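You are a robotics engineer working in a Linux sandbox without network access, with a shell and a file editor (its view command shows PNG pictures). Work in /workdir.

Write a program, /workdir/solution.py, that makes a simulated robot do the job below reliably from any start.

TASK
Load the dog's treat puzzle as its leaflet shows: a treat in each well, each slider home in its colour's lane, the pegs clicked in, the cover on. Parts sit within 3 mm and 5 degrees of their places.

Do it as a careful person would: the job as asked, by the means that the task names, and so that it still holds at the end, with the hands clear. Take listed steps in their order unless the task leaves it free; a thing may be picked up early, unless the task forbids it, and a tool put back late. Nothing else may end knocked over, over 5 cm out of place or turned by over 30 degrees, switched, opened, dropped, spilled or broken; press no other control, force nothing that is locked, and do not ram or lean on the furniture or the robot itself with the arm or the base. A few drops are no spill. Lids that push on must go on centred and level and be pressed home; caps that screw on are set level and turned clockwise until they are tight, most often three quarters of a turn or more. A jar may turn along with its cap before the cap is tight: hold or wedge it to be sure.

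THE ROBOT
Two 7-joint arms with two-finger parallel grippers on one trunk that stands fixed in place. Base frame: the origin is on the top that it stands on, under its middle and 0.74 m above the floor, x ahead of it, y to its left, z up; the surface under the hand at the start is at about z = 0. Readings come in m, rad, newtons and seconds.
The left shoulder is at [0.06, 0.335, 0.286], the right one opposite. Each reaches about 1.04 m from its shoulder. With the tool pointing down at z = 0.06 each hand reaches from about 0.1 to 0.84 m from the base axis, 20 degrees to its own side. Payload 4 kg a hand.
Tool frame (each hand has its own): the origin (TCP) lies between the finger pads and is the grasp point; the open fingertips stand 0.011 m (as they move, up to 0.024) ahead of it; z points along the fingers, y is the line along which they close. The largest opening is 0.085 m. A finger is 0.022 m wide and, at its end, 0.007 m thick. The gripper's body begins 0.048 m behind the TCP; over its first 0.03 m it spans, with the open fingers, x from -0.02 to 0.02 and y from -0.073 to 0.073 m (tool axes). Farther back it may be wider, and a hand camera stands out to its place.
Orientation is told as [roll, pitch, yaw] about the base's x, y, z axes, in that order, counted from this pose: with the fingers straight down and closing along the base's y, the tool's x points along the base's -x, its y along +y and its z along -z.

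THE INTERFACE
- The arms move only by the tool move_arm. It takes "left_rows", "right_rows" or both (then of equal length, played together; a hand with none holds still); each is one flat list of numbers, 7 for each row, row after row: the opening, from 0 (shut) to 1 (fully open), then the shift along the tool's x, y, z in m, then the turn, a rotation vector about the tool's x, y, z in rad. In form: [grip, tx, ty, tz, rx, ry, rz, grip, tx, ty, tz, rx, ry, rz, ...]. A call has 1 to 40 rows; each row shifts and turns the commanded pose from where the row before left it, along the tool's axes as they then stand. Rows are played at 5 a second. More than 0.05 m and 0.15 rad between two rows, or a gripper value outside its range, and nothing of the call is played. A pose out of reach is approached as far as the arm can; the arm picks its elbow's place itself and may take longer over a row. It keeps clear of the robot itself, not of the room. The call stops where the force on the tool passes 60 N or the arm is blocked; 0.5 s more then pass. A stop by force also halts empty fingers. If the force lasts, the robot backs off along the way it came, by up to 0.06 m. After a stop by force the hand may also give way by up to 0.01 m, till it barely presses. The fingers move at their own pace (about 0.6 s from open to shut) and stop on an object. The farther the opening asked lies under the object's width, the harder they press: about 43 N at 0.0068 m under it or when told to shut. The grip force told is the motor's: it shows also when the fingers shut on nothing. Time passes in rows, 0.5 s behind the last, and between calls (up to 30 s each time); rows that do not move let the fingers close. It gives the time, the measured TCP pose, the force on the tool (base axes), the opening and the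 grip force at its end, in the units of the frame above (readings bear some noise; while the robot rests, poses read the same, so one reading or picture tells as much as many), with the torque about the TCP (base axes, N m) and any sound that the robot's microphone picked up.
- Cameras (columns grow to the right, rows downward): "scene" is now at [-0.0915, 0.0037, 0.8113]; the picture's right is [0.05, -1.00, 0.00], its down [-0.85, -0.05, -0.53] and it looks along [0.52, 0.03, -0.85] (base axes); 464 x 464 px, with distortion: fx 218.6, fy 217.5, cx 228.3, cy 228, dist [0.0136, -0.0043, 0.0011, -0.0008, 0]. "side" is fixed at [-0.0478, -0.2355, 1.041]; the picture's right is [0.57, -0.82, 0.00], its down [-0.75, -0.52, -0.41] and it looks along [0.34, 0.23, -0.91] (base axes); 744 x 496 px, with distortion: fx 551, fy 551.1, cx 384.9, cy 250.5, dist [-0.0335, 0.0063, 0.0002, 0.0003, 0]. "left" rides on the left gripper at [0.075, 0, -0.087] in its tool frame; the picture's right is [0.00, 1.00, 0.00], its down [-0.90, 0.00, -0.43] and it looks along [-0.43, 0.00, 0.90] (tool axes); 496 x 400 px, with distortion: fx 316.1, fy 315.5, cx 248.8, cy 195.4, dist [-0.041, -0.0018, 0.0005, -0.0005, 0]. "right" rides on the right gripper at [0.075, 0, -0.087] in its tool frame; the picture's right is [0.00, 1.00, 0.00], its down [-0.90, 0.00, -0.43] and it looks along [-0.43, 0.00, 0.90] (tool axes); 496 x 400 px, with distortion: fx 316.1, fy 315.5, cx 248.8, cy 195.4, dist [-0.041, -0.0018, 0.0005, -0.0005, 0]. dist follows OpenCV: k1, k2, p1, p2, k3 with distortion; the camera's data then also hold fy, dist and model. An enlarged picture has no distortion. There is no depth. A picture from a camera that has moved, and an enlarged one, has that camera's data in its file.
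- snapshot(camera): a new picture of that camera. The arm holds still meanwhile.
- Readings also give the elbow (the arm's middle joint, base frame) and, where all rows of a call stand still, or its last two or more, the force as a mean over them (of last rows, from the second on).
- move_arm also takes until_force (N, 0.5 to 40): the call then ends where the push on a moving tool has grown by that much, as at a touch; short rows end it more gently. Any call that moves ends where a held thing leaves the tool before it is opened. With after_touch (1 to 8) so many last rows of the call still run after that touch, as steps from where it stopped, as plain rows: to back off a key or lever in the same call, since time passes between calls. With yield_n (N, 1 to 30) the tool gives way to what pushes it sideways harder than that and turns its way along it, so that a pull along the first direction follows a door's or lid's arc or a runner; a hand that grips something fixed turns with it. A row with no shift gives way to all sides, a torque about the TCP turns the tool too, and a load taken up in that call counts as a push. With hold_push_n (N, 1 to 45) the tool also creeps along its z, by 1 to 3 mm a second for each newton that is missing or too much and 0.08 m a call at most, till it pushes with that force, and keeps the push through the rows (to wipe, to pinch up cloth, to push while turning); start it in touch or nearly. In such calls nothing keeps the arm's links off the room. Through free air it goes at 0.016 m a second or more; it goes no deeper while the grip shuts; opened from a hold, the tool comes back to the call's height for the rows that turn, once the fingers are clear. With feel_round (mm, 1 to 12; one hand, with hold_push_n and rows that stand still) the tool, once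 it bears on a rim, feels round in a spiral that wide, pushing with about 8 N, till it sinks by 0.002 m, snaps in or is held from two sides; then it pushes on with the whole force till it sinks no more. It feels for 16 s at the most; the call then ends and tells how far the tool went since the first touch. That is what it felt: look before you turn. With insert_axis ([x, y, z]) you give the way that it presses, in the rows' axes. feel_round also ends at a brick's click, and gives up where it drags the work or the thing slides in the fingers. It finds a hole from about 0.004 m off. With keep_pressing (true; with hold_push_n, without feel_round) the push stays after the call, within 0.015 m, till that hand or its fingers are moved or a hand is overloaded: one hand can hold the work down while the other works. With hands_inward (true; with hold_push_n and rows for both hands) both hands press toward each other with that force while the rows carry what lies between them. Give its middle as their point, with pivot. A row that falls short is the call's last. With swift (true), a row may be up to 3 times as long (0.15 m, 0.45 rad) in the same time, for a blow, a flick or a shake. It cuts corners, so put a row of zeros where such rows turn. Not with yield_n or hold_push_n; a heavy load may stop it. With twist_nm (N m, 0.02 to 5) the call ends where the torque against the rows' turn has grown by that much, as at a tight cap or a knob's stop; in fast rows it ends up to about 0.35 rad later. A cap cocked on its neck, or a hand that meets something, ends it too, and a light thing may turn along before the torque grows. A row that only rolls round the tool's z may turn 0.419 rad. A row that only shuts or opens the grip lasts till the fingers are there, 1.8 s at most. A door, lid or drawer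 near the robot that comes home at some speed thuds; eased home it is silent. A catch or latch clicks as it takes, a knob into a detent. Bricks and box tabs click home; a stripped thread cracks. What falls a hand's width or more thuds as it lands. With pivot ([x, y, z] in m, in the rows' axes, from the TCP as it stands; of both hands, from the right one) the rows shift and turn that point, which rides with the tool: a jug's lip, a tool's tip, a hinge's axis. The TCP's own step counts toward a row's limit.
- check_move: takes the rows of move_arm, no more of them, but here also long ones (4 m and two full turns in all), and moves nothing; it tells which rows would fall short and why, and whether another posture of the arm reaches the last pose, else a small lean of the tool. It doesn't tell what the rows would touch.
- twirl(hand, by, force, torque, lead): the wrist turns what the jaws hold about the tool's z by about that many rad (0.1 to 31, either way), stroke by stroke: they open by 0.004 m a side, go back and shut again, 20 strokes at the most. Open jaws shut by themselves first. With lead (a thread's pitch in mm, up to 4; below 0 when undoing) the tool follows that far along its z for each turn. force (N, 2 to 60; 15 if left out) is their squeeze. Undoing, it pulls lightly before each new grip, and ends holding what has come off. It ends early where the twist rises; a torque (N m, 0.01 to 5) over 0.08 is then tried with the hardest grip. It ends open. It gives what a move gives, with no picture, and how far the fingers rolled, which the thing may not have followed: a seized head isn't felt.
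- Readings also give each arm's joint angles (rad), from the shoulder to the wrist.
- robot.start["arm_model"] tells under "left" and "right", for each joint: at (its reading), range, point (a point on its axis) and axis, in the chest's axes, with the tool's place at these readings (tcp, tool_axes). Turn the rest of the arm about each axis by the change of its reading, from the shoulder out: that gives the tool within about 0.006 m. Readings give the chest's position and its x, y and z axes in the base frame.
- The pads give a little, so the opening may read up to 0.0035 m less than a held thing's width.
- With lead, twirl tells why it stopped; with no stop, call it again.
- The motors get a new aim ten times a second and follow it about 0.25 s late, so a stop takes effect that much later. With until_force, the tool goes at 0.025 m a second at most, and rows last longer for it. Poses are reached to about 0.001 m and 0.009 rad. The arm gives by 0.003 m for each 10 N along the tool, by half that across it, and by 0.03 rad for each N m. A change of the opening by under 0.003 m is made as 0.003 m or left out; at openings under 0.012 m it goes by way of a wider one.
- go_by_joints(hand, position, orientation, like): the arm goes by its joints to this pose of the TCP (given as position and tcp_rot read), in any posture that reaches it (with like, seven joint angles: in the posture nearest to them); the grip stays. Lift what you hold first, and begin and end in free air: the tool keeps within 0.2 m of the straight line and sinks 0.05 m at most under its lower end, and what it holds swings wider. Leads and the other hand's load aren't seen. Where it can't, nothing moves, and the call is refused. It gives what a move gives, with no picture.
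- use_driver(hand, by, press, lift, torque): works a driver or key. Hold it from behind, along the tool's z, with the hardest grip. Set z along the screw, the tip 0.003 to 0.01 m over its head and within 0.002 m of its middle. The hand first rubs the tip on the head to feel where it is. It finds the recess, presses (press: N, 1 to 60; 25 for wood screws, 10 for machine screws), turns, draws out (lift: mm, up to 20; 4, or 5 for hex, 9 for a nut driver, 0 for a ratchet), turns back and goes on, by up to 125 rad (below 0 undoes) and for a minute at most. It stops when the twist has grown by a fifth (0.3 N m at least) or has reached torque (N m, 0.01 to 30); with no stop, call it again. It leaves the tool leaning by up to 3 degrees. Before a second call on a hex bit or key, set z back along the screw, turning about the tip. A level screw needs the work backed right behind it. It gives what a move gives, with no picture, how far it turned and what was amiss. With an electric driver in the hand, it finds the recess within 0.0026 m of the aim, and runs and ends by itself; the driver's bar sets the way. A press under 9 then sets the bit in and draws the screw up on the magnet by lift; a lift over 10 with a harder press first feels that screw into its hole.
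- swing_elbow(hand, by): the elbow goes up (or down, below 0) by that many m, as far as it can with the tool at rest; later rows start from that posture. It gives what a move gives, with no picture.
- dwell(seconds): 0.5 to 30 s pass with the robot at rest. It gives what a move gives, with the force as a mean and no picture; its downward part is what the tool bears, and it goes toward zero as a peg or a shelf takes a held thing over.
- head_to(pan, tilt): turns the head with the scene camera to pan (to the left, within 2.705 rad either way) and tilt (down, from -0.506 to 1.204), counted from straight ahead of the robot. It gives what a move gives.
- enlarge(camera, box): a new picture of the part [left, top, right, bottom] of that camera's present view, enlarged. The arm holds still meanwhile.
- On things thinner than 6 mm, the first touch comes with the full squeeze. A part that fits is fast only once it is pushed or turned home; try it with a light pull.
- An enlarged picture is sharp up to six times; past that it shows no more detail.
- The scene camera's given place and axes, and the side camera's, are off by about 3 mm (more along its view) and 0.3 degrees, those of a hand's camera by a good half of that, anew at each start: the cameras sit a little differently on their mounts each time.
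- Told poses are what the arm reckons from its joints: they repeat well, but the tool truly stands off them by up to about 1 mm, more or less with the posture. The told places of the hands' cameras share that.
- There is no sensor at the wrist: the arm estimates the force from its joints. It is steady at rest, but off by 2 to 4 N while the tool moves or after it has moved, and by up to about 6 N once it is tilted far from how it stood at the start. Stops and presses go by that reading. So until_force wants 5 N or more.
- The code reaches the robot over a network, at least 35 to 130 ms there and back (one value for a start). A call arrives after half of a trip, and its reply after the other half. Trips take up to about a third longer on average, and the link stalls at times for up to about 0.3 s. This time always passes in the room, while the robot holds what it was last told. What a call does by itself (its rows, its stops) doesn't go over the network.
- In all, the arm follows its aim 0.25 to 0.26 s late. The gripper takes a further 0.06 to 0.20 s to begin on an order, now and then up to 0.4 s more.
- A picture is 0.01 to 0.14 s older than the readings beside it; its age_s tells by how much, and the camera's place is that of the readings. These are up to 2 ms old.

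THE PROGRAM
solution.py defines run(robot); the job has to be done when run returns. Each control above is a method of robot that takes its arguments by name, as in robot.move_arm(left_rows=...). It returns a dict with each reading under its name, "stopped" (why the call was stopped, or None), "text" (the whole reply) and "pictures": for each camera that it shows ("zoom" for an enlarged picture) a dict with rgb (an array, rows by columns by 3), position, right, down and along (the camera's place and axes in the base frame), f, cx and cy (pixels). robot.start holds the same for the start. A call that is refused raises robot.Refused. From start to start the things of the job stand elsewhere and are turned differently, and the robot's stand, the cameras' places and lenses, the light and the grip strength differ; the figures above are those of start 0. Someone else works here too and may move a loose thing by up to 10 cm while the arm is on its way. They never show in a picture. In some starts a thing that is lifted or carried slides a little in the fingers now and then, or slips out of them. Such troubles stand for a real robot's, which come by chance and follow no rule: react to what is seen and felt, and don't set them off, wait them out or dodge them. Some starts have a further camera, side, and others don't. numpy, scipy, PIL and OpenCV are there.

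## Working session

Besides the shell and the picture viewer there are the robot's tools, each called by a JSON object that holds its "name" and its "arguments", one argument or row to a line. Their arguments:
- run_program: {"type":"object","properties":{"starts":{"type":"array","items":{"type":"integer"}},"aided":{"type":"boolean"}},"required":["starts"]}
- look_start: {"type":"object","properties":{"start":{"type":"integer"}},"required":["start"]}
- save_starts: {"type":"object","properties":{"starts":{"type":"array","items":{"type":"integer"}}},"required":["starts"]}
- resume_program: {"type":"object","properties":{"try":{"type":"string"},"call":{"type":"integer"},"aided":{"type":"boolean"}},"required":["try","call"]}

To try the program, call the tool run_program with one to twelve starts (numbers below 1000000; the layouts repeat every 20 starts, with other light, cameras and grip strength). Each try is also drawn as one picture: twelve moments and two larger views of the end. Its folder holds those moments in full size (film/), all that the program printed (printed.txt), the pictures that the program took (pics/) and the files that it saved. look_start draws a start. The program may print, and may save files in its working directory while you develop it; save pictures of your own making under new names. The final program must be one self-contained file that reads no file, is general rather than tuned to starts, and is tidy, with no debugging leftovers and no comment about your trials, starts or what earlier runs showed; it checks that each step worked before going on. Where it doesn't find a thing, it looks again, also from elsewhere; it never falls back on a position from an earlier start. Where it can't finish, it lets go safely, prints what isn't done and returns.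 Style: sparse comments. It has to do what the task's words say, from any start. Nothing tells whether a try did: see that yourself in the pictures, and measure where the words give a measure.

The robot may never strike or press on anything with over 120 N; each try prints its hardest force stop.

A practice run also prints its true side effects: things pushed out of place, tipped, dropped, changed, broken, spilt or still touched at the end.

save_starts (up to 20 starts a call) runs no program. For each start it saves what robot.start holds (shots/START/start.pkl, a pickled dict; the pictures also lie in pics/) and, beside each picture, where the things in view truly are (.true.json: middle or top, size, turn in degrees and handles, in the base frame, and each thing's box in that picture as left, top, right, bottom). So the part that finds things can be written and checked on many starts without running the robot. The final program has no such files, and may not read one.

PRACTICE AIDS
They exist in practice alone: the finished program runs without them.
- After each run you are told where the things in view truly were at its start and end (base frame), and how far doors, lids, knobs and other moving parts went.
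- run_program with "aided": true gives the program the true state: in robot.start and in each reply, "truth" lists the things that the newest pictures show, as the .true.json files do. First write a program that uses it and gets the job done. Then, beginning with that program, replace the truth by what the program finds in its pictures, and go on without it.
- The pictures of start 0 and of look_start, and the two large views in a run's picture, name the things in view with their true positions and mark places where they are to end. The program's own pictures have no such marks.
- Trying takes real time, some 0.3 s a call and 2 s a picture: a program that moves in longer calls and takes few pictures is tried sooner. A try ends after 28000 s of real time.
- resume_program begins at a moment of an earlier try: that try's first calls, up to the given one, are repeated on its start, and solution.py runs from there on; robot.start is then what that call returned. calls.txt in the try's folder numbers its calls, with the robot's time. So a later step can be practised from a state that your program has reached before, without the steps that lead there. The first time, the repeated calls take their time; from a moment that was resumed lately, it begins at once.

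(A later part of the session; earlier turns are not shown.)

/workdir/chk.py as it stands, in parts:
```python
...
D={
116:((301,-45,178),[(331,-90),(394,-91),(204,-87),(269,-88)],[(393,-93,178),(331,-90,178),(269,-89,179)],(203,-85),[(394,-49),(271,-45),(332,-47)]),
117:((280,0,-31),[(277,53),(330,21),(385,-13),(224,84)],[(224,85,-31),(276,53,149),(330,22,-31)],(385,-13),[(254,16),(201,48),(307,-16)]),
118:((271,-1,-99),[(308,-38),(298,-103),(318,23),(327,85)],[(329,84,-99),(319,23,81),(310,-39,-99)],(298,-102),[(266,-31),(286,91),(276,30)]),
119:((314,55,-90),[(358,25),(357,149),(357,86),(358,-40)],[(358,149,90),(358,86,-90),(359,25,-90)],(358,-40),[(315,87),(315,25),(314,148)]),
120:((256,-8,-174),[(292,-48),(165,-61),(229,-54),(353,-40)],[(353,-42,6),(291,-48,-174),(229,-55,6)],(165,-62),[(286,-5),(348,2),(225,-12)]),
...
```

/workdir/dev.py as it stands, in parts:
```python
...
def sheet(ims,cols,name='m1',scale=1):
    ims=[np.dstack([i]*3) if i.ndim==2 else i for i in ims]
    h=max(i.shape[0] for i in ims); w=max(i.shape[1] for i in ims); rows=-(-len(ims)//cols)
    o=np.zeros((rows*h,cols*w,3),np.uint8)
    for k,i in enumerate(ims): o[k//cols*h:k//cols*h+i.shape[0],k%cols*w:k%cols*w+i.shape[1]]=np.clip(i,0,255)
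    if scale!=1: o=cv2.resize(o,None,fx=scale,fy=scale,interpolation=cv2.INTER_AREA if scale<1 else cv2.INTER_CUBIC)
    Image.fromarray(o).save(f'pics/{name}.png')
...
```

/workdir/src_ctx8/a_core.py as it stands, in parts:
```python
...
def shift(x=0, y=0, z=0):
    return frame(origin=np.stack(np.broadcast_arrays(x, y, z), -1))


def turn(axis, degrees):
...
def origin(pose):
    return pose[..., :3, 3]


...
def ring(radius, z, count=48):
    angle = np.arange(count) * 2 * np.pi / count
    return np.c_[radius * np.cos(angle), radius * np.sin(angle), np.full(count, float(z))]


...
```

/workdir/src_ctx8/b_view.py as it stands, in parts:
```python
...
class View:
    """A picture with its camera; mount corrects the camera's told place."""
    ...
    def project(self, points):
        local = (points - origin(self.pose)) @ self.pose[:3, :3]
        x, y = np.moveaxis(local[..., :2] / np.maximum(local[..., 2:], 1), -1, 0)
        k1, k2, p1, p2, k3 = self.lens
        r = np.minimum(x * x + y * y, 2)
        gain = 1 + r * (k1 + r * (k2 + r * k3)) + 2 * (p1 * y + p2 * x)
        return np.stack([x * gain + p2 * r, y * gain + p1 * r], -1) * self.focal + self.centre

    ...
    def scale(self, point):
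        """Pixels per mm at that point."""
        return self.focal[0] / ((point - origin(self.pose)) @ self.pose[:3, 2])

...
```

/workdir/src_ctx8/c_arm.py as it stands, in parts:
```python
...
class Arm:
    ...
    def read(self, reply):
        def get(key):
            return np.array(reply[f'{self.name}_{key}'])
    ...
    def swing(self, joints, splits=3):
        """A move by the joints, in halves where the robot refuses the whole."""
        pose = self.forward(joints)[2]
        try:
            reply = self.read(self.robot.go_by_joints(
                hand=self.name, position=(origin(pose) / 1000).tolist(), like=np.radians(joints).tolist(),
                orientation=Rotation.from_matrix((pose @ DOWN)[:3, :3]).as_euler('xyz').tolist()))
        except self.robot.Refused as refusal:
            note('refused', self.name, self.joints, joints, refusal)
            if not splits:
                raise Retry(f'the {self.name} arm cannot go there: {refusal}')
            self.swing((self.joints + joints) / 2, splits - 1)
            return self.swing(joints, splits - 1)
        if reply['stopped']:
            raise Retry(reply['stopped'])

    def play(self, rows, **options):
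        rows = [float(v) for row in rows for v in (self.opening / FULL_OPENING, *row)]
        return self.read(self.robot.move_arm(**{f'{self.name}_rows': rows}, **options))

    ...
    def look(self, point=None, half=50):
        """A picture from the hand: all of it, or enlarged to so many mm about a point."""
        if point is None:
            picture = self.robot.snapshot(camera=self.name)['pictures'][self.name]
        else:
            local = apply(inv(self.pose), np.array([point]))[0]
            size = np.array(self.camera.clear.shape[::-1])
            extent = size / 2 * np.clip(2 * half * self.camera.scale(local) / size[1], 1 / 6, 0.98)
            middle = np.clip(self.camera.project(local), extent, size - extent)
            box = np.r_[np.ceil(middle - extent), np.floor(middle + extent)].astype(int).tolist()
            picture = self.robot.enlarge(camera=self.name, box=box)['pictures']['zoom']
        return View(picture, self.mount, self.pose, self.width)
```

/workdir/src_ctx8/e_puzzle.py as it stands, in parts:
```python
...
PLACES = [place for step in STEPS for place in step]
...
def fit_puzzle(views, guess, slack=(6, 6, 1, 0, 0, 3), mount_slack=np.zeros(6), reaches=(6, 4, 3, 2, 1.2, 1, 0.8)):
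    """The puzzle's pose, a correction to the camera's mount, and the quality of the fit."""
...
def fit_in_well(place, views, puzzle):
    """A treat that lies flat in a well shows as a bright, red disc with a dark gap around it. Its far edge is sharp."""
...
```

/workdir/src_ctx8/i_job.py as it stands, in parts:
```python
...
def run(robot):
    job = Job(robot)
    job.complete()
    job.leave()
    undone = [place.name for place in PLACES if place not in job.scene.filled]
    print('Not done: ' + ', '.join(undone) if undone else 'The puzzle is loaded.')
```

```bash
cd /workdir
cat > chk_more.py <<'EOF'
D.update({
125:((309,-3,15),[(266,30),(207,14),(391,64),(327,47)],[(208,15,-165),(268,31,-165),(327,48,-165)],(389,64),[(219,-27),(339,5),(279,-11)]),
126:((312,-32,177),[(402,-80),(279,-74),(213,-71),(340,-77)],[(403,-81,-3),(341,-78,177),(279,-75,-3)],(213,-71),[(405,-37),(281,-31),(343,-34)]),
127:((398,37,-89),[(443,-58),(438,132),(440,69),(442,7)],[(440,131,-89),(441,69,91),(443,7,-89)],(442,-58),[(396,130),(399,6),(397,68)]),
128:((321,-9,-93),[(369,82),(362,-42),(365,20),(359,-107)],[(370,81,-93),(367,19,-93),(363,-43,-93)],(358,-107),[(323,22),(319,-40),(326,84)]),
130:((249,-143,27),[(257,-90),(315,-60),(202,-118),(147,-146)],[(147,-145,27),(202,-117,-153),(257,-89,27)],(315,-62),[(166,-184),(222,-156),(277,-128)]),
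131:((241,66,5),[(268,111),(206,104),(143,98),(333,118)],[(144,100,6),(206,107,-175),(268,113,5)],(333,118),[(148,58),(210,64),(271,69)]),
132:((283,47,-97),[(336,134),(316,-53),(329,73),(322,11)],[(337,134,-97),(330,72,-97),(323,11,-96)],(315,-55),[(280,16),(287,77),(294,139)]),
133:((311,-56,1),[(278,-14),(217,-16),(340,-13),(405,-10)],[(217,-14,-178),(278,-13,-179),(340,-11,-179)],(405,-9),[(342,-55),(280,-57),(218,-58)]),
134:((303,-143,92),[(261,-114),(262,-175),(257,-49),(262,-238)],[(262,-237,-88),(260,-175,92),(258,-114,92)],(257,-48),[(306,-236),(302,-112),(304,-174)]),
135:((315,-4,-24),[(247,73),(420,-4),(361,23),(304,47)],[(248,74,156),(305,49,156),(362,23,156)],(421,-4),[(344,-17),(287,9),(231,34)]),
})
EOF
python3 chk.py 125; ls runs/031_start131/pics | wc -l; ls runs/031_start131/pics | tail -12; ls runs/031_start131/film; cat mont.py
```

```text
129 treats [0.7 0.8 1.3 0.1] sliders [0.7 0.6 0.6] [0, 0, 0] pegs [0.4 0.4 0.2] cover 0.1
125 treats [0.9 1.8 0.5 0.8] sliders [0.7 0.5 1.3] [0, 0, 0] pegs [0.2 0.1 0.4] cover 1.2
126 treats [0.8 0.8 0.1 1. ] sliders [1.  1.1 1.1] [0, 0, 0] pegs [0.1 0.1 0. ] cover 1.0
127 treats [1.5 0.4 0.4 0.1] sliders [1.  0.7 1.4] [0, 0, 0] pegs [0.1 0.4 0.4] cover 1.0
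128 treats [0.6 0.9 0.5 0.6] sliders [0.9 1.4 1. ] [0, 0, 0] pegs [0.3 0.3 0.2] cover 0.6
130 treats [0.4 0.4 0.7 1.1] sliders [0.6 0.8 1.2] [0, 0, 0] pegs [0.2 0.5 0.4] cover 1.4
131 treats [3.3 2.6 1.1 0.5] sliders [1.1 0.4 0.9] [1, 0, 0] pegs [0.2 0.3 0.6] cover 0.5
132 treats [0.9 1.  0.7 1.2] sliders [0.2 0.4 0.5] [0, 0, 1] pegs [0.3 0.2 0.4] cover 1.2
133 treats [0.8 1.  1.3 0.9] sliders [1.2 1.  1.3] [1, 0, 0] pegs [0.2 0.4 0.1] cover 1.5
134 treats [1.2 1.1 2.  0.6] sliders [1.  1.1 1.2] [0, 0, 0] pegs [0.1 0.  0. ] cover 0.4
135 treats [1.5 1.4 0.8 0.9] sliders [0.9 1.1 0.7] [0, 0, 0] pegs [0.1 0.5 0.2] cover 0.2
568
848_left.json
848_left.png
851_left.json
851_left.png
860_zoom.json
860_zoom.png
861_left.json
861_left.png
863_zoom.json
863_zoom.png
864_left.json
864_left.png
00_0s.png
01_43s.png
02_101s.png
03_154s.png
04_240s.png
05_351s.png
06_554s.png
07_770s.png
08_959s.png
09_1124s.png
10_1388s.png
11_1555s.png
import sys
from PIL import Image, ImageDraw
out=sys.argv[1]; cols=int(sys.argv[2]); sc=float(sys.argv[3]); fs=sys.argv[4:]
ims=[Image.open(f).convert('RGB') for f in fs]
ims=[i.resize((int(i.width*sc),int(i.height*sc)),Image.LANCZOS) for i in ims]
w=max(i.width for i in ims);h=max(i.height for i in ims)
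W=Image.new('RGB',(w*cols,h*((len(ims)+cols-1)//cols)))
for k,i in enumerate(ims):
    W.paste(i,(k%cols*w,k//cols*h)); ImageDraw.Draw(W).text((k%cols*w+3,k//cols*h+3),fs[k].split('/')[-1],fill=(0,255,255))
W.save(out)
```

```bash
cd /workdir && d=runs/031_start131; awk '{print $4}' $d/calls.txt | sed 's/move_arm/m/;s/go_by_joints/J/;s/snapshot/S/;s/enlarge/E/' | tr -d '\n' | fold -w 100 | nl -v0 -i100; echo; ls $d/pics/*.png | sed 's/.*\///; s/.png//' | tr '\n' ' ' | fold -w 200; cat $d/pics/848_left.json
```

```text
     0	mmJJJJSJSJJSJSJSJSJSJSJSJJSJSJSJSJEJEJEJEJEJEJEJEJEJEJEJEJJEJEJEJEJEJEJEJEJEJEJEJEJEJEJEJEJEJEJEJEJE
   100	mJJJEmmmmmEJESmESmmmJJJESJESmJJJSmmmJJJESJESmJEmmmmmEJESmESmmmmmmmJESJESmJSmmmmJESJESmJJJEmmmmmEJJmm
   200	mmJJJEJEJEmJJJEmmmmmEJESmESmmmmJJESJESmJSmmmmJESJESmJEmmmmmmJJSJSmJJSJSJSJJJEJEJEJEJEJEJEJEJEJEJEJEJ
   300	JEJEJEJEJEJEJEJEJEJJEJEJEJEJEJJEJJEJEJEJEJEJEmJEmmmmmEJJJJJmmmmmJJEJEJEmJJJEmmmmmEJESmESmmmmmmJJESJE
   400	SmJSmmmmJESJESmJJEmmmmmEJJESmESmmmmmmmJESJESmJSmmmmJJESJESmJJEmmmmmEJESmESmmmmmESmmmmmmmJESJESmJSmmm
   500	mJJESJESmJEmmmmmEJESmESmmmmmmJJESJESmJSmmmmmJJESJESJESJESmJJJEmmmmmmEJJESmESmmmESmmESmmmmJJESJESmJSm
   600	mmmmmmmmJESJESmJJJEmmmmmEJmmmmJJJEJEJEmJJEmmmmmEJJJJESmESmmESmmmmmmmJESJESmJSmmmmmmmmmJESJESmJJJEmmm
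   700	mmEJmmmmJJJEJEJEmJJEmmmmmEJJJESmESmmmmmESmmmmmmmJESJESmJSmmmmmmJEmmmmmEJESmESmmmmmJESJESmJSmmmmmmJES
   800	JESJ

000_left 000_right 000_scene 000_side 009_right 012_right 016_left 018_left 021_left 024_left 027_left 030_left 033_left 037_right 040_right 043_right 046_right 049_zoom 051_zoom 054_zoom 056_zoom 059
_zoom 062_zoom 064_zoom 067_zoom 070_zoom 072_zoom 074_zoom 077_zoom 081_zoom 083_zoom 086_zoom 088_zoom 090_zoom 093_zoom 095_zoom 097_zoom 100_zoom 102_zoom 105_zoom 107_zoom 109_zoom 112_zoom 114_z
oom 116_zoom 118_zoom 121_zoom 123_zoom 125_zoom 127_zoom 134_zoom 140_zoom 142_zoom 143_right 146_zoom 147_right 155_zoom 156_left 158_zoom 159_left 165_right 173_zoom 174_left 176_zoom 177_left 180_
zoom 186_zoom 189_zoom 190_left 192_zoom 193_left 202_zoom 203_left 205_zoom 206_left 209_left 216_zoom 217_left 219_zoom 220_left 226_zoom 232_zoom 243_zoom 245_zoom 248_zoom 253_zoom 259_zoom 262_zo
om 263_right 265_zoom 266_right 273_zoom 274_left 276_zoom 277_left 280_left 287_zoom 288_left 290_zoom 291_left 294_zoom 304_right 306_right 310_left 312_left 314_left 319_zoom 321_zoom 323_zoom 325_
zoom 327_zoom 329_zoom 331_zoom 334_zoom 336_zoom 338_zoom 340_zoom 342_zoom 346_zoom 348_zoom 350_zoom 352_zoom 354_zoom 356_zoom 358_zoom 360_zoom 363_zoom 366_zoom 368_zoom 370_zoom 372_zoom 374_zo
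om 377_zoom 381_zoom 383_zoom 385_zoom 387_zoom 389_zoom 391_zoom 395_zoom 401_zoom 416_zoom 418_zoom 420_zoom 426_zoom 432_zoom 434_zoom 435_right 437_zoom 438_right 447_zoom 448_left 450_zoom 451_le
ft 454_left 461_zoom 462_left 464_zoom 465_left 469_zoom 475_zoom 478_zoom 479_right 481_zoom 482_right 491_zoom 492_right 495_zoom 496_right 499_right 506_zoom 507_left 509_zoom 510_left 514_zoom 521
_zoom 523_zoom 524_right 526_zoom 527_right 533_zoom 534_right 543_zoom 544_right 546_zoom 547_right 550_right 557_zoom 558_left 561_zoom 562_left 565_zoom 571_zoom 573_zoom 574_left 576_zoom 577_left
 586_zoom 587_right 589_zoom 590_right 593_right 602_zoom 603_left 605_zoom 606_left 608_zoom 609_left 611_zoom 612_left 617_zoom 624_zoom 628_zoom 629_right 631_zoom 632_right 636_zoom 637_right 640_
zoom 641_right 648_zoom 649_left 651_zoom 652_left 655_left 666_zoom 667_left 670_zoom 671_left 676_zoom 682_zoom 691_zoom 693_zoom 695_zoom 699_zoom 705_zoom 711_zoom 712_left 714_zoom 715_left 718_z
oom 719_left 728_zoom 729_left 731_zoom 732_left 735_left 746_zoom 747_left 749_zoom 750_left 755_zoom 762_zoom 771_zoom 773_zoom 775_zoom 779_zoom 785_zoom 789_zoom 790_left 792_zoom 793_left 799_zoo
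m 800_left 810_zoom 811_left 813_zoom 814_left 817_left 825_zoom 831_zoom 833_zoom 834_left 836_zoom 837_left 844_zoom 845_left 847_zoom 848_left 851_left 860_zoom 861_left 863_zoom 864_left {"position": [0.4187, 0.0819, 0.2366], "right": [0.7058, -0.7084, -0.003], "down": [-0.6387, -0.6382, 0.43], "along": [-0.3065, -0.3016, -0.9028], "f": 316.1, "cx": 248.8, "cy": 195.4, "fy": 315.5, "dist": [-0.041, -0.0018, 0.0005, -0.0005, 0], "model": "radial", "age_s": 0.051}
```

```bash
cd /workdir && cat > t51.py <<'EOF'
import sys,json,glob
exec(open('dev.py').read())
d=sys.argv[1]
def load(f):
    j=json.load(open(f[:-4]+'.json')); j['rgb']=np.array(Image.open(f).convert('RGB')); return View(j)
x,y,a=map(float,sys.argv[2:5]); P=shift(x,y,0)@turn('z',a)
for f in sorted(glob.glob(d+'/pics/*_left.png')+glob.glob(d+'/pics/*_right.png')):
    v=load(f)
    if v.pose[2,3]>300: continue
    fits=[fit_puzzle([v],P@shift(*s),(4,4,3,0,0,2),reaches=(4,3,2,1.2,.8)) for s in np.r_[np.zeros((1,3)),ring(4,0,4)]]
    p,_,q=max(fits,key=lambda t:t[2])
    print(f.split('/')[-1][:-4],origin(p).round(1),round(np.degrees(np.arctan2(p[1,0],p[0,0])),1),round(q,2))
EOF
OMP_NUM_THREADS=1 python3 t51.py runs/031_start131 241 63 5.5; python3 mont.py pics/m1.png 4 0.62 runs/031_start131/pics/{173,176,216,219,287,290,461,464,506,509,847,860}_zoom.png
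```

```text
024_left [241.   62.7   1.3] 6.0 0.76
027_left [243.1  61.4   1.1] 6.0 0.82
030_left [244.3  63.8   1.3] 5.9 0.77
033_left [241.8  65.    1.3] 6.0 0.83
037_right [240.1  62.4   0.2] 5.8 0.78
040_right [240.3  63.8   0.3] 5.9 0.82
043_right [241.5  63.3   0.4] 5.8 0.79
046_right [241.3  61.9   0.5] 5.9 0.81
143_right [241.3  62.7   0.5] 5.9 0.71
147_right [241.   62.8   0.4] 5.9 0.7
156_left [243.3  61.5   1.4] 6.0 0.78
159_left [242.6  65.    0.7] 6.0 0.78
165_right [240.1  61.9   0.1] 5.7 0.53
174_left [243.   61.7   1.4] 6.0 0.8
177_left [241.8  61.2   1.6] 5.9 0.78
190_left [244.   63.6   1.2] 6.0 0.63
193_left [244.1  63.8   1.2] 6.1 0.6
203_left [244.2  63.8   1.5] 6.0 0.78
206_left [242.7  64.9   1. ] 6.0 0.79
209_left [244.2  63.8   1.5] 6.0 0.66
217_left [244.4  63.8   1.4] 6.0 0.78
220_left [242.5  65.2   0.7] 6.0 0.78
263_right [239.9  62.7   0.2] 5.8 0.67
266_right [240.3  62.6   0. ] 5.8 0.62
274_left [243.1  62.    1.2] 6.0 0.81
277_left [243.1  61.6   1.1] 6.0 0.81
280_left [243.1  61.5   1.2] 6.0 0.79
288_left [243.2  61.6   1.6] 6.0 0.79
291_left [243.5  64.1   0.8] 6.0 0.77
435_right [240.3  63.4   0. ] 5.9 0.65
438_right [240.1  63.2  -0.1] 5.9 0.61
448_left [241.7  61.5   1.1] 5.9 0.8
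451_left [243.5  62.2   1. ] 6.0 0.83
454_left [242.2  61.4   1.3] 6.0 0.82
462_left [241.7  61.5   1.4] 6.0 0.81
465_left [243.1  62.2   0.9] 6.0 0.83
479_right [240.7  63.4   0.5] 5.8 0.7
482_right [240.7  63.2   0.6] 5.8 0.67
492_right [240.7  63.7   0.9] 5.8 0.78
496_right [242.3  63.3  -0. ] 5.9 0.78
499_right [240.9  62.8   0.6] 5.8 0.72
507_left [242.9  62.9   1.2] 5.3 0.78
510_left [241.2  62.4   1.7] 5.3 0.73
524_right [240.5  64.9   0.5] 5.2 0.74
527_right [240.3  64.8   0.7] 5.2 0.72
534_right [240.5  64.5   0.7] 5.2 0.72
544_right [240.4  65.1   0.9] 5.2 0.75
547_right [241.4  65.6  -0.1] 5.2 0.8
550_right [240.7  65.1   0.8] 5.2 0.75
558_left [242.9  64.9   1.2] 5.0 0.78
562_left [241.5  64.3   1.8] 5.1 0.66
574_left [243.   64.8   1.6] 5.1 0.52
577_left [243.1  65.    1.5] 5.1 0.55
587_right [239.7  66.9   0.5] 4.9 0.77
590_right [239.7  65.8   0.3] 4.9 0.74
593_right [240.4  66.7   0.4] 5.0 0.76
603_left [242.5  65.9   1.1] 5.1 0.76
606_left [241.2  65.2   1.5] 5.1 0.68
609_left [241.7  65.2   1.3] 5.1 0.65
612_left [243.3  68.2   1. ] 5.2 0.74
629_right [241.2  66.4  -0.6] 5.0 0.64
632_right [241.9  66.1  -0.2] 5.0 0.59
637_right [241.4  66.2  -0.1] 5.0 0.61
641_right [241.6  66.2  -0.1] 5.0 0.61
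649_left [242.9  65.4   1.2] 5.2 0.68
652_left [241.2  64.8   1.7] 5.2 0.67
655_left [241.9  65.    2. ] 5.1 0.58
667_left [243.1  65.3   1.2] 5.2 0.7
671_left [241.2  64.9   1.5] 5.1 0.69
712_left [242.5  64.7   0.2] 5.0 0.62
715_left [242.4  64.    0.2] 5.0 0.61
719_left [242.5  64.    0.1] 5.0 0.6
729_left [243.3  66.6   1. ] 5.1 0.63
732_left [243.   65.3   1.6] 5.2 0.65
735_left [242.9  65.2   1.6] 5.2 0.66
747_left [242.7  65.3   1.1] 5.1 0.65
750_left [243.2  66.5   0.9] 5.2 0.65
790_left [241.9  64.6   0.2] 5.1 0.67
793_left [241.8  64.7   0.4] 5.0 0.63
800_left [241.9  64.6   0.3] 5.0 0.63
811_left [243.7  66.5   1.4] 5.2 0.62
814_left [243.1  65.5   1.6] 5.1 0.64
817_left [242.9  65.6   1.5] 5.2 0.66
834_left [242.6  69.    1. ] 5.2 0.49
837_left [242.6  68.9   0.8] 5.2 0.44
845_left [242.3  68.7   1.1] 5.2 0.59
848_left [242.6  68.8   1.4] 5.3 0.53
851_left [242.9  68.5   1.1] 5.3 0.45
861_left [242.2  68.8   1. ] 5.2 0.59
864_left [242.6  68.8   1.7] 5.3 0.54
```

View /workdir/pics/m1.png

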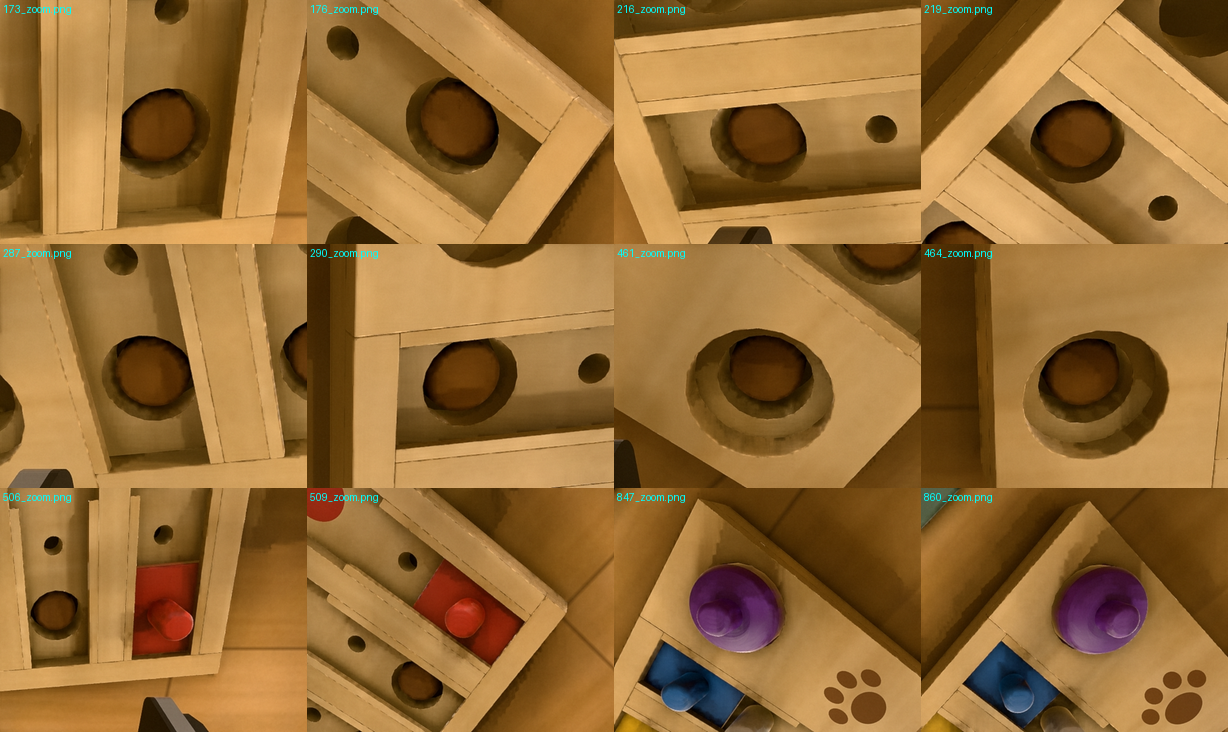

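```bash
cd /workdir && cat > t52.py <<'EOF'
import sys,json,glob
exec(open('dev.py').read())
d='runs/031_start131/pics/'
def load(f):
    j=json.load(open(f[:-4]+'.json')); j['rgb']=np.array(Image.open(f).convert('RGB')); return View(j)
P=shift(241,63,0)@turn('z',5.5)
ims=[]
def pair(n):
    z=load(d+f'{n}_zoom.png'); v=load(glob.glob(d+f'{n+1}_*.png')[0])
    fits=[fit_puzzle([v],P@shift(*s),(4,4,3,0,0,2),reaches=(4,3,2,1.2,.8)) for s in np.r_[np.zeros((1,3)),ring(4,0,4)]]
    p=max(fits,key=lambda t:t[2])[0]
    z.pose=inv(p)@z.pose; return z
for k,ns in ((0,(155,158)),(0,(173,176)),(0,(491,495)),(1,(202,205)),(1,(216,219)),(1,(506,509)),(1,(543,546)),(2,(273,276)),(2,(287,290)),(2,(557,561)),(2,(586,589)),(3,(447,450)),(3,(461,464))):
    vs=[pair(n) for n in ns]; pl=PLACES[k]
    out=[]
    for sub in (vs,vs[:1],vs[1:]):
        p,q=fit_in_well(pl,sub,np.eye(4)); out.append(((origin(p)-pl.home)[:2].round(1).tolist(),round(q,2)))
    print(k,ns,out)
    if k<2 and ns[0] in (173,216,506):
      for v in vs:
        im=np.array(Image.open(d+f'{ns[vs.index(v)]}_zoom.png').convert('RGB'))
        c=v.project(pl.home+[0,0,8]); s=v.scale(pl.home)*24; f=200/s
        im=cv2.warpAffine(im,np.array([[f,0,200-f*c[0]],[0,f,200-f*c[1]]]),(400,400),flags=cv2.INTER_CUBIC); im=np.clip(im*1.6,0,255).astype(np.uint8)
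        for pts,col in ((ring(12.9,5.6,36)+pl.home,(0,255,255)),(ring(16.1,11,36)+pl.home,(0,255,0))):
            for u in v.project(pts): cv2.circle(im,tuple(np.round((u-c)*f+200).astype(int)),1,col,-1)
        ims.append(im)
sheet(ims,3)
EOF
OMP_NUM_THREADS=1 python3 t52.py
cat >> chk.py <<'EOF'
    if len(sys.argv)>2: print('     ',np.round(t-[(x,43.5) for x in (*L,96)],1).tolist())
EOF
python3 chk.py 0 v | grep '^ '
```

```text
0 (155, 158) [([0.0, -0.5], np.float64(1.15)), ([0.0, -0.5], np.float64(1.12)), ([0.0, -0.5], np.float64(1.18))]
0 (173, 176) [([-1.0, -0.5], np.float64(1.16)), ([-0.5, -1.0], np.float64(1.13)), ([-1.5, 0.5], np.float64(1.19))]
0 (491, 495) [([-1.5, 0.5], np.float64(0.17)), ([-5.5, -1.0], np.float64(0.25)), ([-1.5, 0.5], np.float64(0.08))]
1 (202, 205) [([0.5, -0.5], np.float64(1.11)), ([0.5, -0.5], np.float64(1.11)), ([1.0, -0.5], np.float64(1.19))]
1 (216, 219) [([0.5, -0.5], np.float64(1.19)), ([0.5, -0.5], np.float64(1.12)), ([0.5, -0.5], np.float64(1.25))]
1 (506, 509) [([0.0, -1.0], np.float64(1.12)), ([0.0, -2.0], np.float64(1.1)), ([-0.5, -0.5], np.float64(1.11))]
1 (543, 546) [([0.0, -0.5], np.float64(0.46)), ([-5.5, -1.0], np.float64(0.25)), ([0.0, -0.5], np.float64(0.67))]
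2 (273, 276) [([0.0, 0.5], np.float64(1.32)), ([0.5, 0.0], np.float64(1.18)), ([-0.5, 0.0], np.float64(1.16))]
2 (287, 290) [([0.0, 0.5], np.float64(1.23)), ([-0.5, 0.0], np.float64(1.21)), ([0.5, 0.5], np.float64(1.17))]
2 (557, 561) [([0.0, -1.0], np.float64(1.17)), ([0.0, -1.0], np.float64(1.21)), ([0.0, -0.5], np.float64(1.15))]
2 (586, 589) [([-1.0, -1.0], np.float64(0.31)), ([-5.5, -1.0], np.float64(0.25)), ([-1.0, -1.0], np.float64(0.37))]
3 (447, 450) [([-0.5, -1.0], np.float64(1.19)), ([-1.0, -1.0], np.float64(1.12)), ([0.0, -1.0], np.float64(1.18))]
3 (461, 464) [([-0.5, -0.5], np.float64(1.17)), ([-1.0, -0.5], np.float64(1.17)), ([-0.5, -1.0], np.float64(1.19))]
      [[-1.3, -1.1], [-0.3, 0.2], [-0.3, 0.4], [-0.3, 1.7]]
      [[1.2, -0.3], [0.5, 0.6], [0.5, 0.6], [0.1, -0.0]]
      [[-0.5, -1.6], [0.1, -0.4], [-0.1, -0.4], [0.7, 0.2]]
      [[-0.2, -0.2], [0.8, -0.6], [-0.2, 0.1], [-0.2, -0.3]]
      [[-0.3, -0.7], [-0.7, 0.4], [0.5, -0.8], [-0.1, -1.1]]
      [[-0.1, -1.0], [0.1, -0.6], [0.5, -1.6], [0.9, 0.2]]
      [[-0.2, -0.1], [-0.2, 0.1], [-0.1, -0.6], [-0.1, -0.4]]
      [[0.4, -0.6], [-1.3, 0.2], [0.2, -0.8], [0.3, 1.5]]
      [[0.7, -1.3], [-0.3, 1.4], [-0.3, 0.5], [1.1, 0.2]]
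      [[-0.5, -0.4], [-0.7, -0.3], [1.2, 0.4], [0.0, 0.1]]
      [[-0.9, -0.1], [-1.8, -0.1], [-0.5, 0.3], [0.8, -0.1]]
      [[0.8, 0.0], [0.8, 0.1], [-0.1, 0.1], [1.0, 0.3]]
      [[-1.1, -1.0], [-0.1, -0.3], [-0.1, 0.4], [-0.1, 0.0]]
      [[-0.6, -0.2], [-0.5, -0.7], [-0.4, -0.2], [-0.3, 0.5]]
      [[-0.1, -0.4], [-0.4, -0.1], [-0.6, 0.3], [-0.3, 1.1]]
      [[-1.5, -2.9], [-0.2, -2.6], [0.1, -1.1], [0.5, 0.1]]
      [[-0.0, -0.9], [-0.6, -0.9], [-0.2, -0.7], [-1.0, 0.7]]
      [[0.1, -0.8], [-0.9, -0.4], [-0.9, -1.0], [-0.8, 0.3]]
      [[-0.6, 1.0], [0.3, -1.0], [-0.7, -1.9], [-0.6, 0.0]]
      [[-1.2, -0.9], [-0.6, -1.2], [-0.8, 0.2], [-0.9, -0.2]]
```

View /workdir/pics/m1.png

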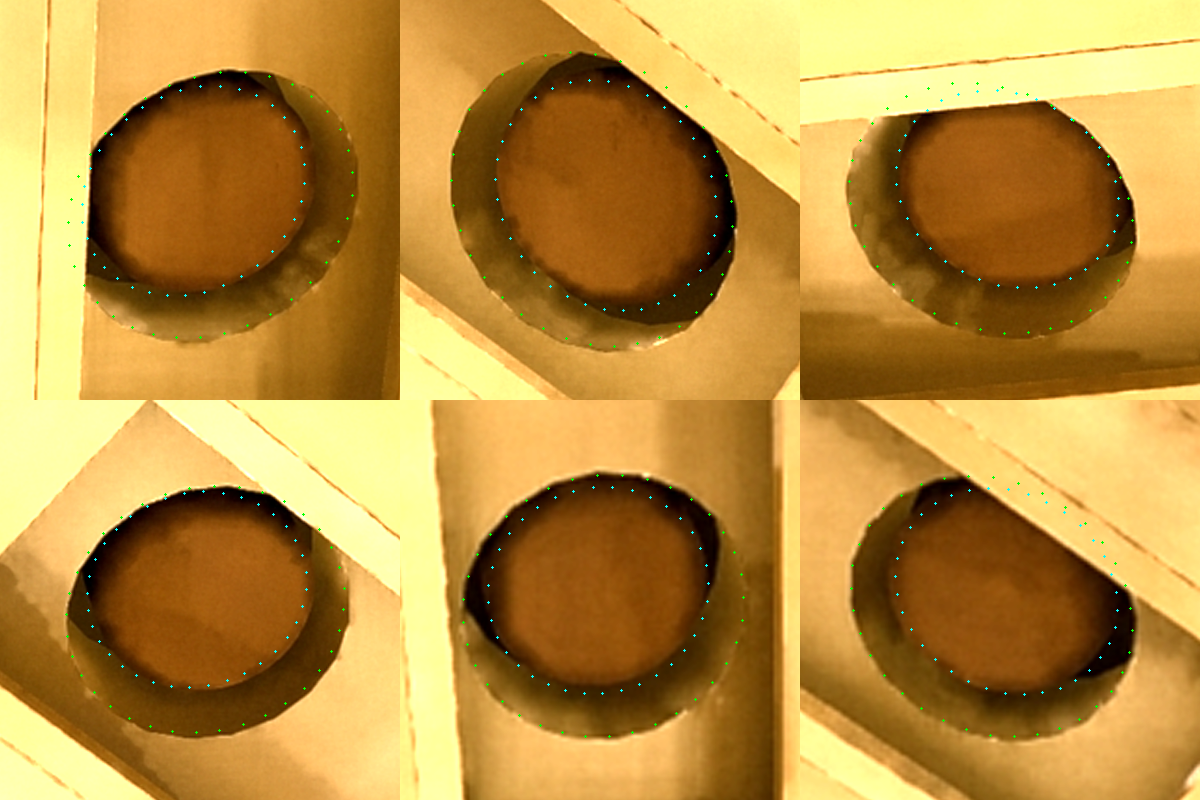

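```bash
cd /workdir && grep -n "note(" src/i_job.py src/h_work.py | cut -c1-220; sed -n '/def slide_home/,/def press_home/p' src/i_job.py; grep -h -E "slid|sits" runs/028_start11*/notes.txt | grep -v -E "treat|peg|cover" | grep -E " (slid|pushed|sits|seat)" | cut -c1-150 | head -60
```

```text
src/i_job.py:19:        note('pregrasp', arm.name, tilt(target @ DOWN), origin(pose - part.pose), quality, views=[view], kind=kind, pose=pose)
src/i_job.py:28:        note('gripped', arm.width, 0, arm.force, origin(arm.pose - target))
src/i_job.py:43:        note('hold', origin(pose - hold.gripped), np.degrees(Rotation.from_matrix((pose @ inv(hold.gripped))[:3, :3]).as_rotvec()), quality, views=[view], kind=kind, pose=hold.arm.pose @ pose)
src/i_job.py:100:            note('plan', place.name, grasps[0].cost if grasps else np.inf, cost, bool(staged))
src/i_job.py:144:            note('down', bool(LAST[0]['stopped']), origin(arm.pose - target), arm.force, along, across)
src/i_job.py:181:        note('slid', LAST[0]['stopped'], origin(inv(end) @ arm.pose), arm.force @ self.scene.puzzle[:3, :3])
src/i_job.py:195:            note('touch', bool(LAST[0]['stopped']), origin(arm.pose - end), arm.force, heard(LAST[0]))
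src/i_job.py:197:            note('pressed', force, LAST[0]['stopped'], origin(arm.pose - end), arm.force, heard(LAST[0]))
src/i_job.py:211:        note('ontreat', bool(LAST[0]['stopped']), origin(arm.pose - end), arm.force)
src/i_job.py:217:            note('dragged', LAST[0]['stopped'], origin(arm.pose - end), arm.force)
src/i_job.py:296:                note('SETBACK', setback, '' if isinstance(setback, Retry) else 'CRASH ' + traceback.format_exc())
src/h_work.py:92:        note('survey', origin(self.scene.puzzle), views=views, pose=self.scene.puzzle)
src/h_work.py:109:        note('calibrate', arm.name, origin(pose), origin(mount), quality)
src/h_work.py:126:        note('puzzle', origin(inv(self.scene.puzzle) @ pose), quality, views=[view], pose=pose)
src/h_work.py:179:                note('inplace', place.name, scene.in_puzzle(origin(pose)) - place.home, tilt(pose), quality, views=views, kind=kind, pose=pose)
src/h_work.py:195:        note('inspect', kind.name, origin(pose), tilt(pose), quality, views=views, kind=kind, pose=pose)
    def slide_home(self, part):
        behind, at = [0, -20, 0.5], self.scene.in_puzzle(origin(part.pose))
        roll, pitch, yaw = grid((0, 8, -8, 15, -15), (0, 12, -12), (90, -90)).T
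        arm, end = self.reach_to_poke(part, part.place.nearest(at) + behind - 5 * ALONG, part.place.home + behind + 2 * ALONG,
                                      turn('z', yaw) @ turn('y', pitch) @ turn('x', roll))
        arm.line(end, 25, until_force=25)
        note('slid', LAST[0]['stopped'], origin(inv(end) @ arm.pose), arm.force @ self.scene.puzzle[:3, :3])
        arm.line(shift(*-5 * self.scene.puzzle[:3, 1]) @ arm.pose, 25)
        arm.line(shift(z=35) @ arm.pose)

    def press_home(self, part):
39 105 inspect red slider [ 218.63 -536.96   25.32] 0.00 1.11
45 120 inspect blue slider [ 220.3  -397.6    25.35] 0.00 1.07
57 145 inspect yellow slider [ 312.1  -343.52   24.64] 0.00 1.05
131 339 inspect red slider [ 218.53 -537.1    25.16] 0.00 1.11
137 355 inspect blue slider [ 220.13 -397.66   25.93] 0.00 1.08
149 384 inspect yellow slider [ 311.98 -343.57   25.  ] 0.00 1.07
412 887 plan the red slider home 0.40 5.98 False
439 931 inplace the red slider home [   0.01 -101.97    0.64] 0.28 0.97
445 957 slid None [-0.05 -0.7  -1.42] [ 1.75 -2.49 -1.  ]
454 965 inplace the red slider home [0.22 0.93 0.34] 0.55 1.09
454 965 plan the yellow slider home 0.50 3.26 False
483 1009 inplace the yellow slider home [  -0.44 -102.65   -0.46] 0.42 1.05
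489 1033 slid None [-0.16 -0.63 -0.72] [ 1.06 -3.37 -1.5 ]
498 1041 inplace the yellow slider home [-0.09  0.64  0.25] 0.41 1.27
498 1041 plan the blue slider home 5.14 5.59 False
527 1082 inplace the blue slider home [   0.29 -103.13    0.07] 0.70 1.00
532 1097 slid None [ 1.47  0.27 -0.02] [-1.2  -4.45 -0.2 ]
541 1119 inplace the blue slider home [0.46 0.76 0.16] 0.24 1.22
547 1125 inplace the red slider home [ 0.68  0.83 -0.02] 0.50 1.32
601 1228 inplace the yellow slider home [0.13 0.62 0.09] 0.14 1.38
672 1366 inplace the blue slider home [0.45 0.75 0.39] 0.35 1.19
39 112 inspect red slider [ 418.12 -328.87   23.43] 14.02 0.93
45 123 inspect blue slider [ 227.63 -206.6    25.08] 0.00 1.11
57 151 inspect yellow slider [ 393.41 -192.46   25.47] 0.00 1.07
260 558 inspect red slider [ 418.   -329.03   22.99] 13.90 0.95
266 574 inspect blue slider [ 227.62 -206.51   25.31] 0.00 1.07
278 608 inspect yellow slider [ 393.31 -192.57   25.54] 0.00 1.05
405 913 inspect red slider [ 418.12 -329.17   22.87] 13.95 0.97
411 929 inspect blue slider [ 227.67 -206.48   25.41] 0.00 1.10
423 963 inspect yellow slider [ 393.28 -192.47   25.28] 0.00 1.09
510 1151 plan the red slider home 2.15 2.80 False
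538 1191 inplace the red slider home [  -0.05 -102.62   -0.32] 1.63 0.80
543 1204 slid None [-1.09 -0.37  0.28] [ 2.33 -4.67  0.  ]
552 1220 inplace the red slider home [-0.49  0.69  0.27] 0.45 1.30
552 1220 plan the yellow slider home 0.00 0.28 False
581 1262 inplace the yellow slider home [  -0.43 -103.69   -0.06] 0.37 1.06
586 1275 slid None [-1.65  0.51 -1.02] [ 3.74 -1.78  0.2 ]
595 1290 inplace the yellow slider home [-0.36  0.67  0.09] 0.92 1.21
595 1290 plan the blue slider home 0.00 0.44 False
622 1336 inplace the blue slider home [   0.63 -101.69   -0.04] 0.44 0.97
627 1351 slid None [-0.78 -0.3  -0.22] [ 2.52  0.05 -2.1 ]
637 1367 inplace the blue slider home [-0.31  0.81  0.19] 0.57 1.15
643 1374 inplace the red slider home [-0.46  0.33  0.5 ] 0.09 1.33
710 1480 inplace the yellow slider home [-0.    0.21  0.87] 0.40 1.40
785 1604 inplace the blue slider home [-0.23  0.95  0.41] 1.08 0.88
39 109 inspect red slider [ 159.43 -339.32   21.21] 16.05 0.96
45 127 inspect blue slider [ 246.83 -177.38   25.68] 0.00 1.08
57 158 inspect yellow slider [ 412.76 -164.66   24.08] 16.36 0.92
294 592 plan the red slider home 7.81 inf True
318 651 inspect red slider [ 217.7  -284.86   25.37] 0.00 1.09
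318 651 plan the red slider home 0.00 0.95 False
348 697 inplace the red slider home [   0.11 -102.4    -0.36] 1.01 0.95
355 718 slid None [ 1.5  -0.8  -0.52] [ 1.87 -5.72  0.1 ]
364 734 inplace the red slider home [0.48 0.51 0.39] 0.60 1.72
364 734 plan the yellow slider home 1.24 1.79 False
392 774 inplace the yellow slider home [  -0.27 -103.     -0.04] 0.56 1.04
397 786 slid None [ 0.41  0.16 -0.32] [-0.13 -0.62 -0.4 ]
406 796 inplace the yellow slider home [0.12 0.34 0.67] 0.22 1.36
406 796 plan the blue slider home 0.00 0.36 False
433 847 inplace the blue slider home [   0.13 -102.4    -0.46] 0.25 1.06
```

```bash
cd /workdir
cat > seq.sh <<'EOF'
#!/bin/bash
# seq.sh RUNDIR : call letters, and picture number of each picture call
python3 - "$1" <<'PY'
import sys,glob,os
d=sys.argv[1]; calls=[l.split()[3] for l in open(d+'/calls.txt')]
s=''.join({'move_arm':'m','go_by_joints':'J','snapshot':'S','enlarge':'E'}.get(c,'?') for c in calls)
pics=sorted((int(os.path.basename(f).split('_')[0]),os.path.basename(f)[:-4]) for f in glob.glob(d+'/pics/*.png')); pics=[p for n,p in pics if n>0]
idx=[k for k,c in enumerate(s) if c in 'SE']; m=dict(zip(idx,pics))
for a in range(0,len(s),100):
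    first=next((m[k] for k in range(a,a+100) if k in m),'')
    print(a,s[a:a+100],first)
import pickle; pickle.dump((s,m),open('/tmp/seq.pkl','wb'))
PY
EOF
chmod +x seq.sh; ./seq.sh runs/031_start135; ./seq.sh runs/031_start130;  ./seq.sh runs/030_start119
```

```text
0 mmJJJJSJSJJSJSJSJSJSJSJSJJSJSJSJSJEJEJEJEJEJEJEJEJEJEJEJEJJEJEJEJEJEJEJEJEJEJJEJEJEJJEJEJEJEJEJEJEJE 009_right
100 JEJEJEJEmJEmJJSJSmJJSJSJSJJEJEJEJEJEJEJEJEJEJEJEJEJJEJEJEJEJEJEJEJEJEJEJEJEJEJEJEJEJEJEJEJEJEJEJEJJE 130_zoom
200 JEJEJEJJEJEJEJJEJEJEJEJEJEJESJESJESJESJESJESJESJESJESJESJESJESJEJEJEJEJEJEmJJJEmmmmmEJESmESmmmmmmJJE 241_zoom
300 SJESmJSmmmmJESJESmJEmmmmmEJESmESmmmmmJESJESmJSmmmmJESJESmJJJEmmmmmEJESmESmmmmmmJJESJESmJSmmmmJESJESm 346_left
400 JEmmmmmEJJmmmmmJEJEJEmJJEmmmmmEJESmESmmmmmmJESJESmJSmmmmJESJESmJEmmmmmmEJESmESmmmmmJESJESmJSmmmmJJES 450_zoom
500 JESmJEmmmmmEJESmESmmmmmmmJJESJESmJSmmmmmJJESJESmJJEmmmmmEJJESmESmmmmmESmmmmESmmmmmESmmmmmESmmESmmmmm 554_zoom
600 ESmmESmmJJmmmmmmJSJSJJSJSJSJJEJEJEJEJEJEJJEJEJEJEJEJEJEJEJEJJEJEJEJJEJEJEmJEmmmmmEJESmESmmmmmJJESJES 655_zoom
700 mJSmmmmmJJESJESJESJESmJEmmmmmEJmmmmmJEJEJEmJJEmmmmmEJJJESmESmmmmmmmJESJESmJSmmmmmmmmmJESJESmJJJEmmmm 760_right
800 mmmmEJJmmmmJJJEJEJEmJJJEmmmmmEJJJJESmESmmmmmJESJESmJSmmmmmmJESJESmJEmmJJJSJSmJJSJSJSJJEJEJEJJEJEJEJJ 864_zoom
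900 EJEJEJJEJEJEJESJESmJEmmmmmEJmmmmmJEJEJEmJJJEmmmmmmmmJJSJSJJSJSJSJJEJEJEJJEJEJEJESJESmJJJEmmmmmmEJJES 964_zoom
1000 mESmmmmmmJESJESmJSmmmmmmJEmmmmmEJESmESmmmmmmmJESJESmJSmmmmmmJESJESJ 1067_zoom
0 mmJJJJSJSJJSJSJSJSJSJSJSJJSJSJSJSJEJEJEJEJEJEJEJEJEJEJEJEJJEJEJEJEJEJEJJEJEJEJJEJEJEJEJEJEJEJEJEJEJE 009_right
100 JEJEJJEJJEmJEmmmmmEJJESmESmmmmJESJESmJSmmmmJESJESmJJJEmmmmmEJESmESmmmmmJJESJESmJSmmmmmJESJESmJSmmmmm 129_zoom
200 JESJESmJEmmmmmEJESmESmmmmmmmJESJESmJSmmmmJESJESmJJJEmmmmmmEJmmmmJJEJEJEmJJEmmmmmEJESmESmmmJJESJESmJS 238_zoom
300 mmmmJESJESmJJEmmmmmEJJESmESmmmmmmJESJESmJJSmmmmmJESJESmJJEmmmmmEJESmmESmmmmmESmmmmmmmJESJESmJJSmmmmm 349_zoom
400 JESJESmJJEmmmmmEJESmESmmmmmmmJESJESmJSmmmmJJESJESJESJESmJJJEmmmmmmmJJSJSJJSJSJSJJEJEJEJJEJEJJEJEJEJE 449_zoom
500 JEJEJEJESJESmJJJEmmmmmEJJJESmESmmmmmmJJESJESmJJSmmmmmmJESJESmJJJEmmmmmEJJESmESmmmmmmmJESJESmJSmmmmmm 553_zoom
600 mmJJESJESmJJJEmmmmmEJJJmmmmJJEJEJEmJJEmmmmmEJJJJESmESmmmmmmmJESJESmJSmmmmmmmmmJJEmmmmmEJESmESmmmmmmJ 659_zoom
700 JESJESmJSmmmmmmJESJESJ 762_zoom
0 mmJJJJSJSJJSJSJSJSJSJSJSJJSJSJSJSJEJEJEJEJEJEJEJEJEJEJEJEJJEJEJEJEJEJEJEJEJEJEJEJEJEJEJEJEJEJEJEJEJE 009_right
100 mJEmmmmmEJESmESmmmmJESJESmJSmmmmJESJESmJEmmmmmEJESmESmmmmmJESJESmJSmmmmJESJESmJJJEmmmmmEJESmESmmmmJE 128_zoom
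200 SJESmJSmmmmmJESJESmJJEmmmmmEJJESmESmmmmJJJESJESmJSmmmmJESJESmJJJEmmmmmEJESmESmmmmmmmJESJESmJSmmmmmJE 234_right
300 SJESmJJEmmmmmEJJESmESmmmmmmJJESJESmJSmmmmmJESJESmJJEmmmmmEJESmESmmmmmJESJESmJSmmmmmJESJESJJESJESmJJE 340_left
400 mmmmmmEJJmmmmmJEJEJEmJJEmmmmmEJJJJESmESmmmESmmmmmJESJESmJSmmmmmmJESJESmJJJEmmmmmmEJmmmmJJJEJEJEmJJJE 451_zoom
500 mmmmmEJJESmESmmESmmmmmESmmmmmESmmmESmmmmESmmmmmESmmmmmESmmmmESmmmmmESmmmmmESmmmmmESmmmESmmmmmJJJESJE 555_zoom
600 SmJJSJSJJSJSJSJJEJEJEJJEJEJEJJEJEJEJEJEJEJEJEJEJJESJESJESmJEmmmmmmEJJJJESmESmmmmmESmmmmmJESJESmJSmmm 653_left
700 mmJJESJESmJJEmmmmmEJmmmmmJEJEJEmJJJEmmmmmmmEJJESmESmmESmmmmmmJESJESmJSmmmmmmmmmJEmmmmmEJESmESmmmmmJE 763_zoom
800 SJESmJSmmmmmmJESJESJ 861_right
```

```bash
cd /workdir && cat > pk.py <<'EOF'
import sys,subprocess,pickle
d=sys.argv[1]; subprocess.run(['./seq.sh',d],stdout=subprocess.DEVNULL)
s,m=pickle.load(open('/tmp/seq.pkl','rb'))
a,b,step=int(sys.argv[2]),int(sys.argv[3]),int(sys.argv[4]); which=sys.argv[5]; out=sys.argv[6]; cols=sys.argv[7]; sc=sys.argv[8]
fs=[f'{d}/pics/{m[k]}.png' for k in range(a,b) if k in m and s[k] in which][::step]
print([k+1 for k in range(a,b) if k in m and s[k] in which][::step])
subprocess.run(['python3','mont.py',f'pics/{out}.png',cols,sc]+fs)
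EOF
python3 pk.py runs/030_start119 500 603 1 E m1 5 0.5; python3 pk.py runs/031_start135 550 608 1 E m2 5 0.5
```

```text
[506, 509, 512, 516, 523, 530, 535, 541, 548, 555, 561, 568, 575, 582, 587, 597, 600]
[551, 557, 560, 563, 570, 576, 583, 590, 594, 601, 605]
```

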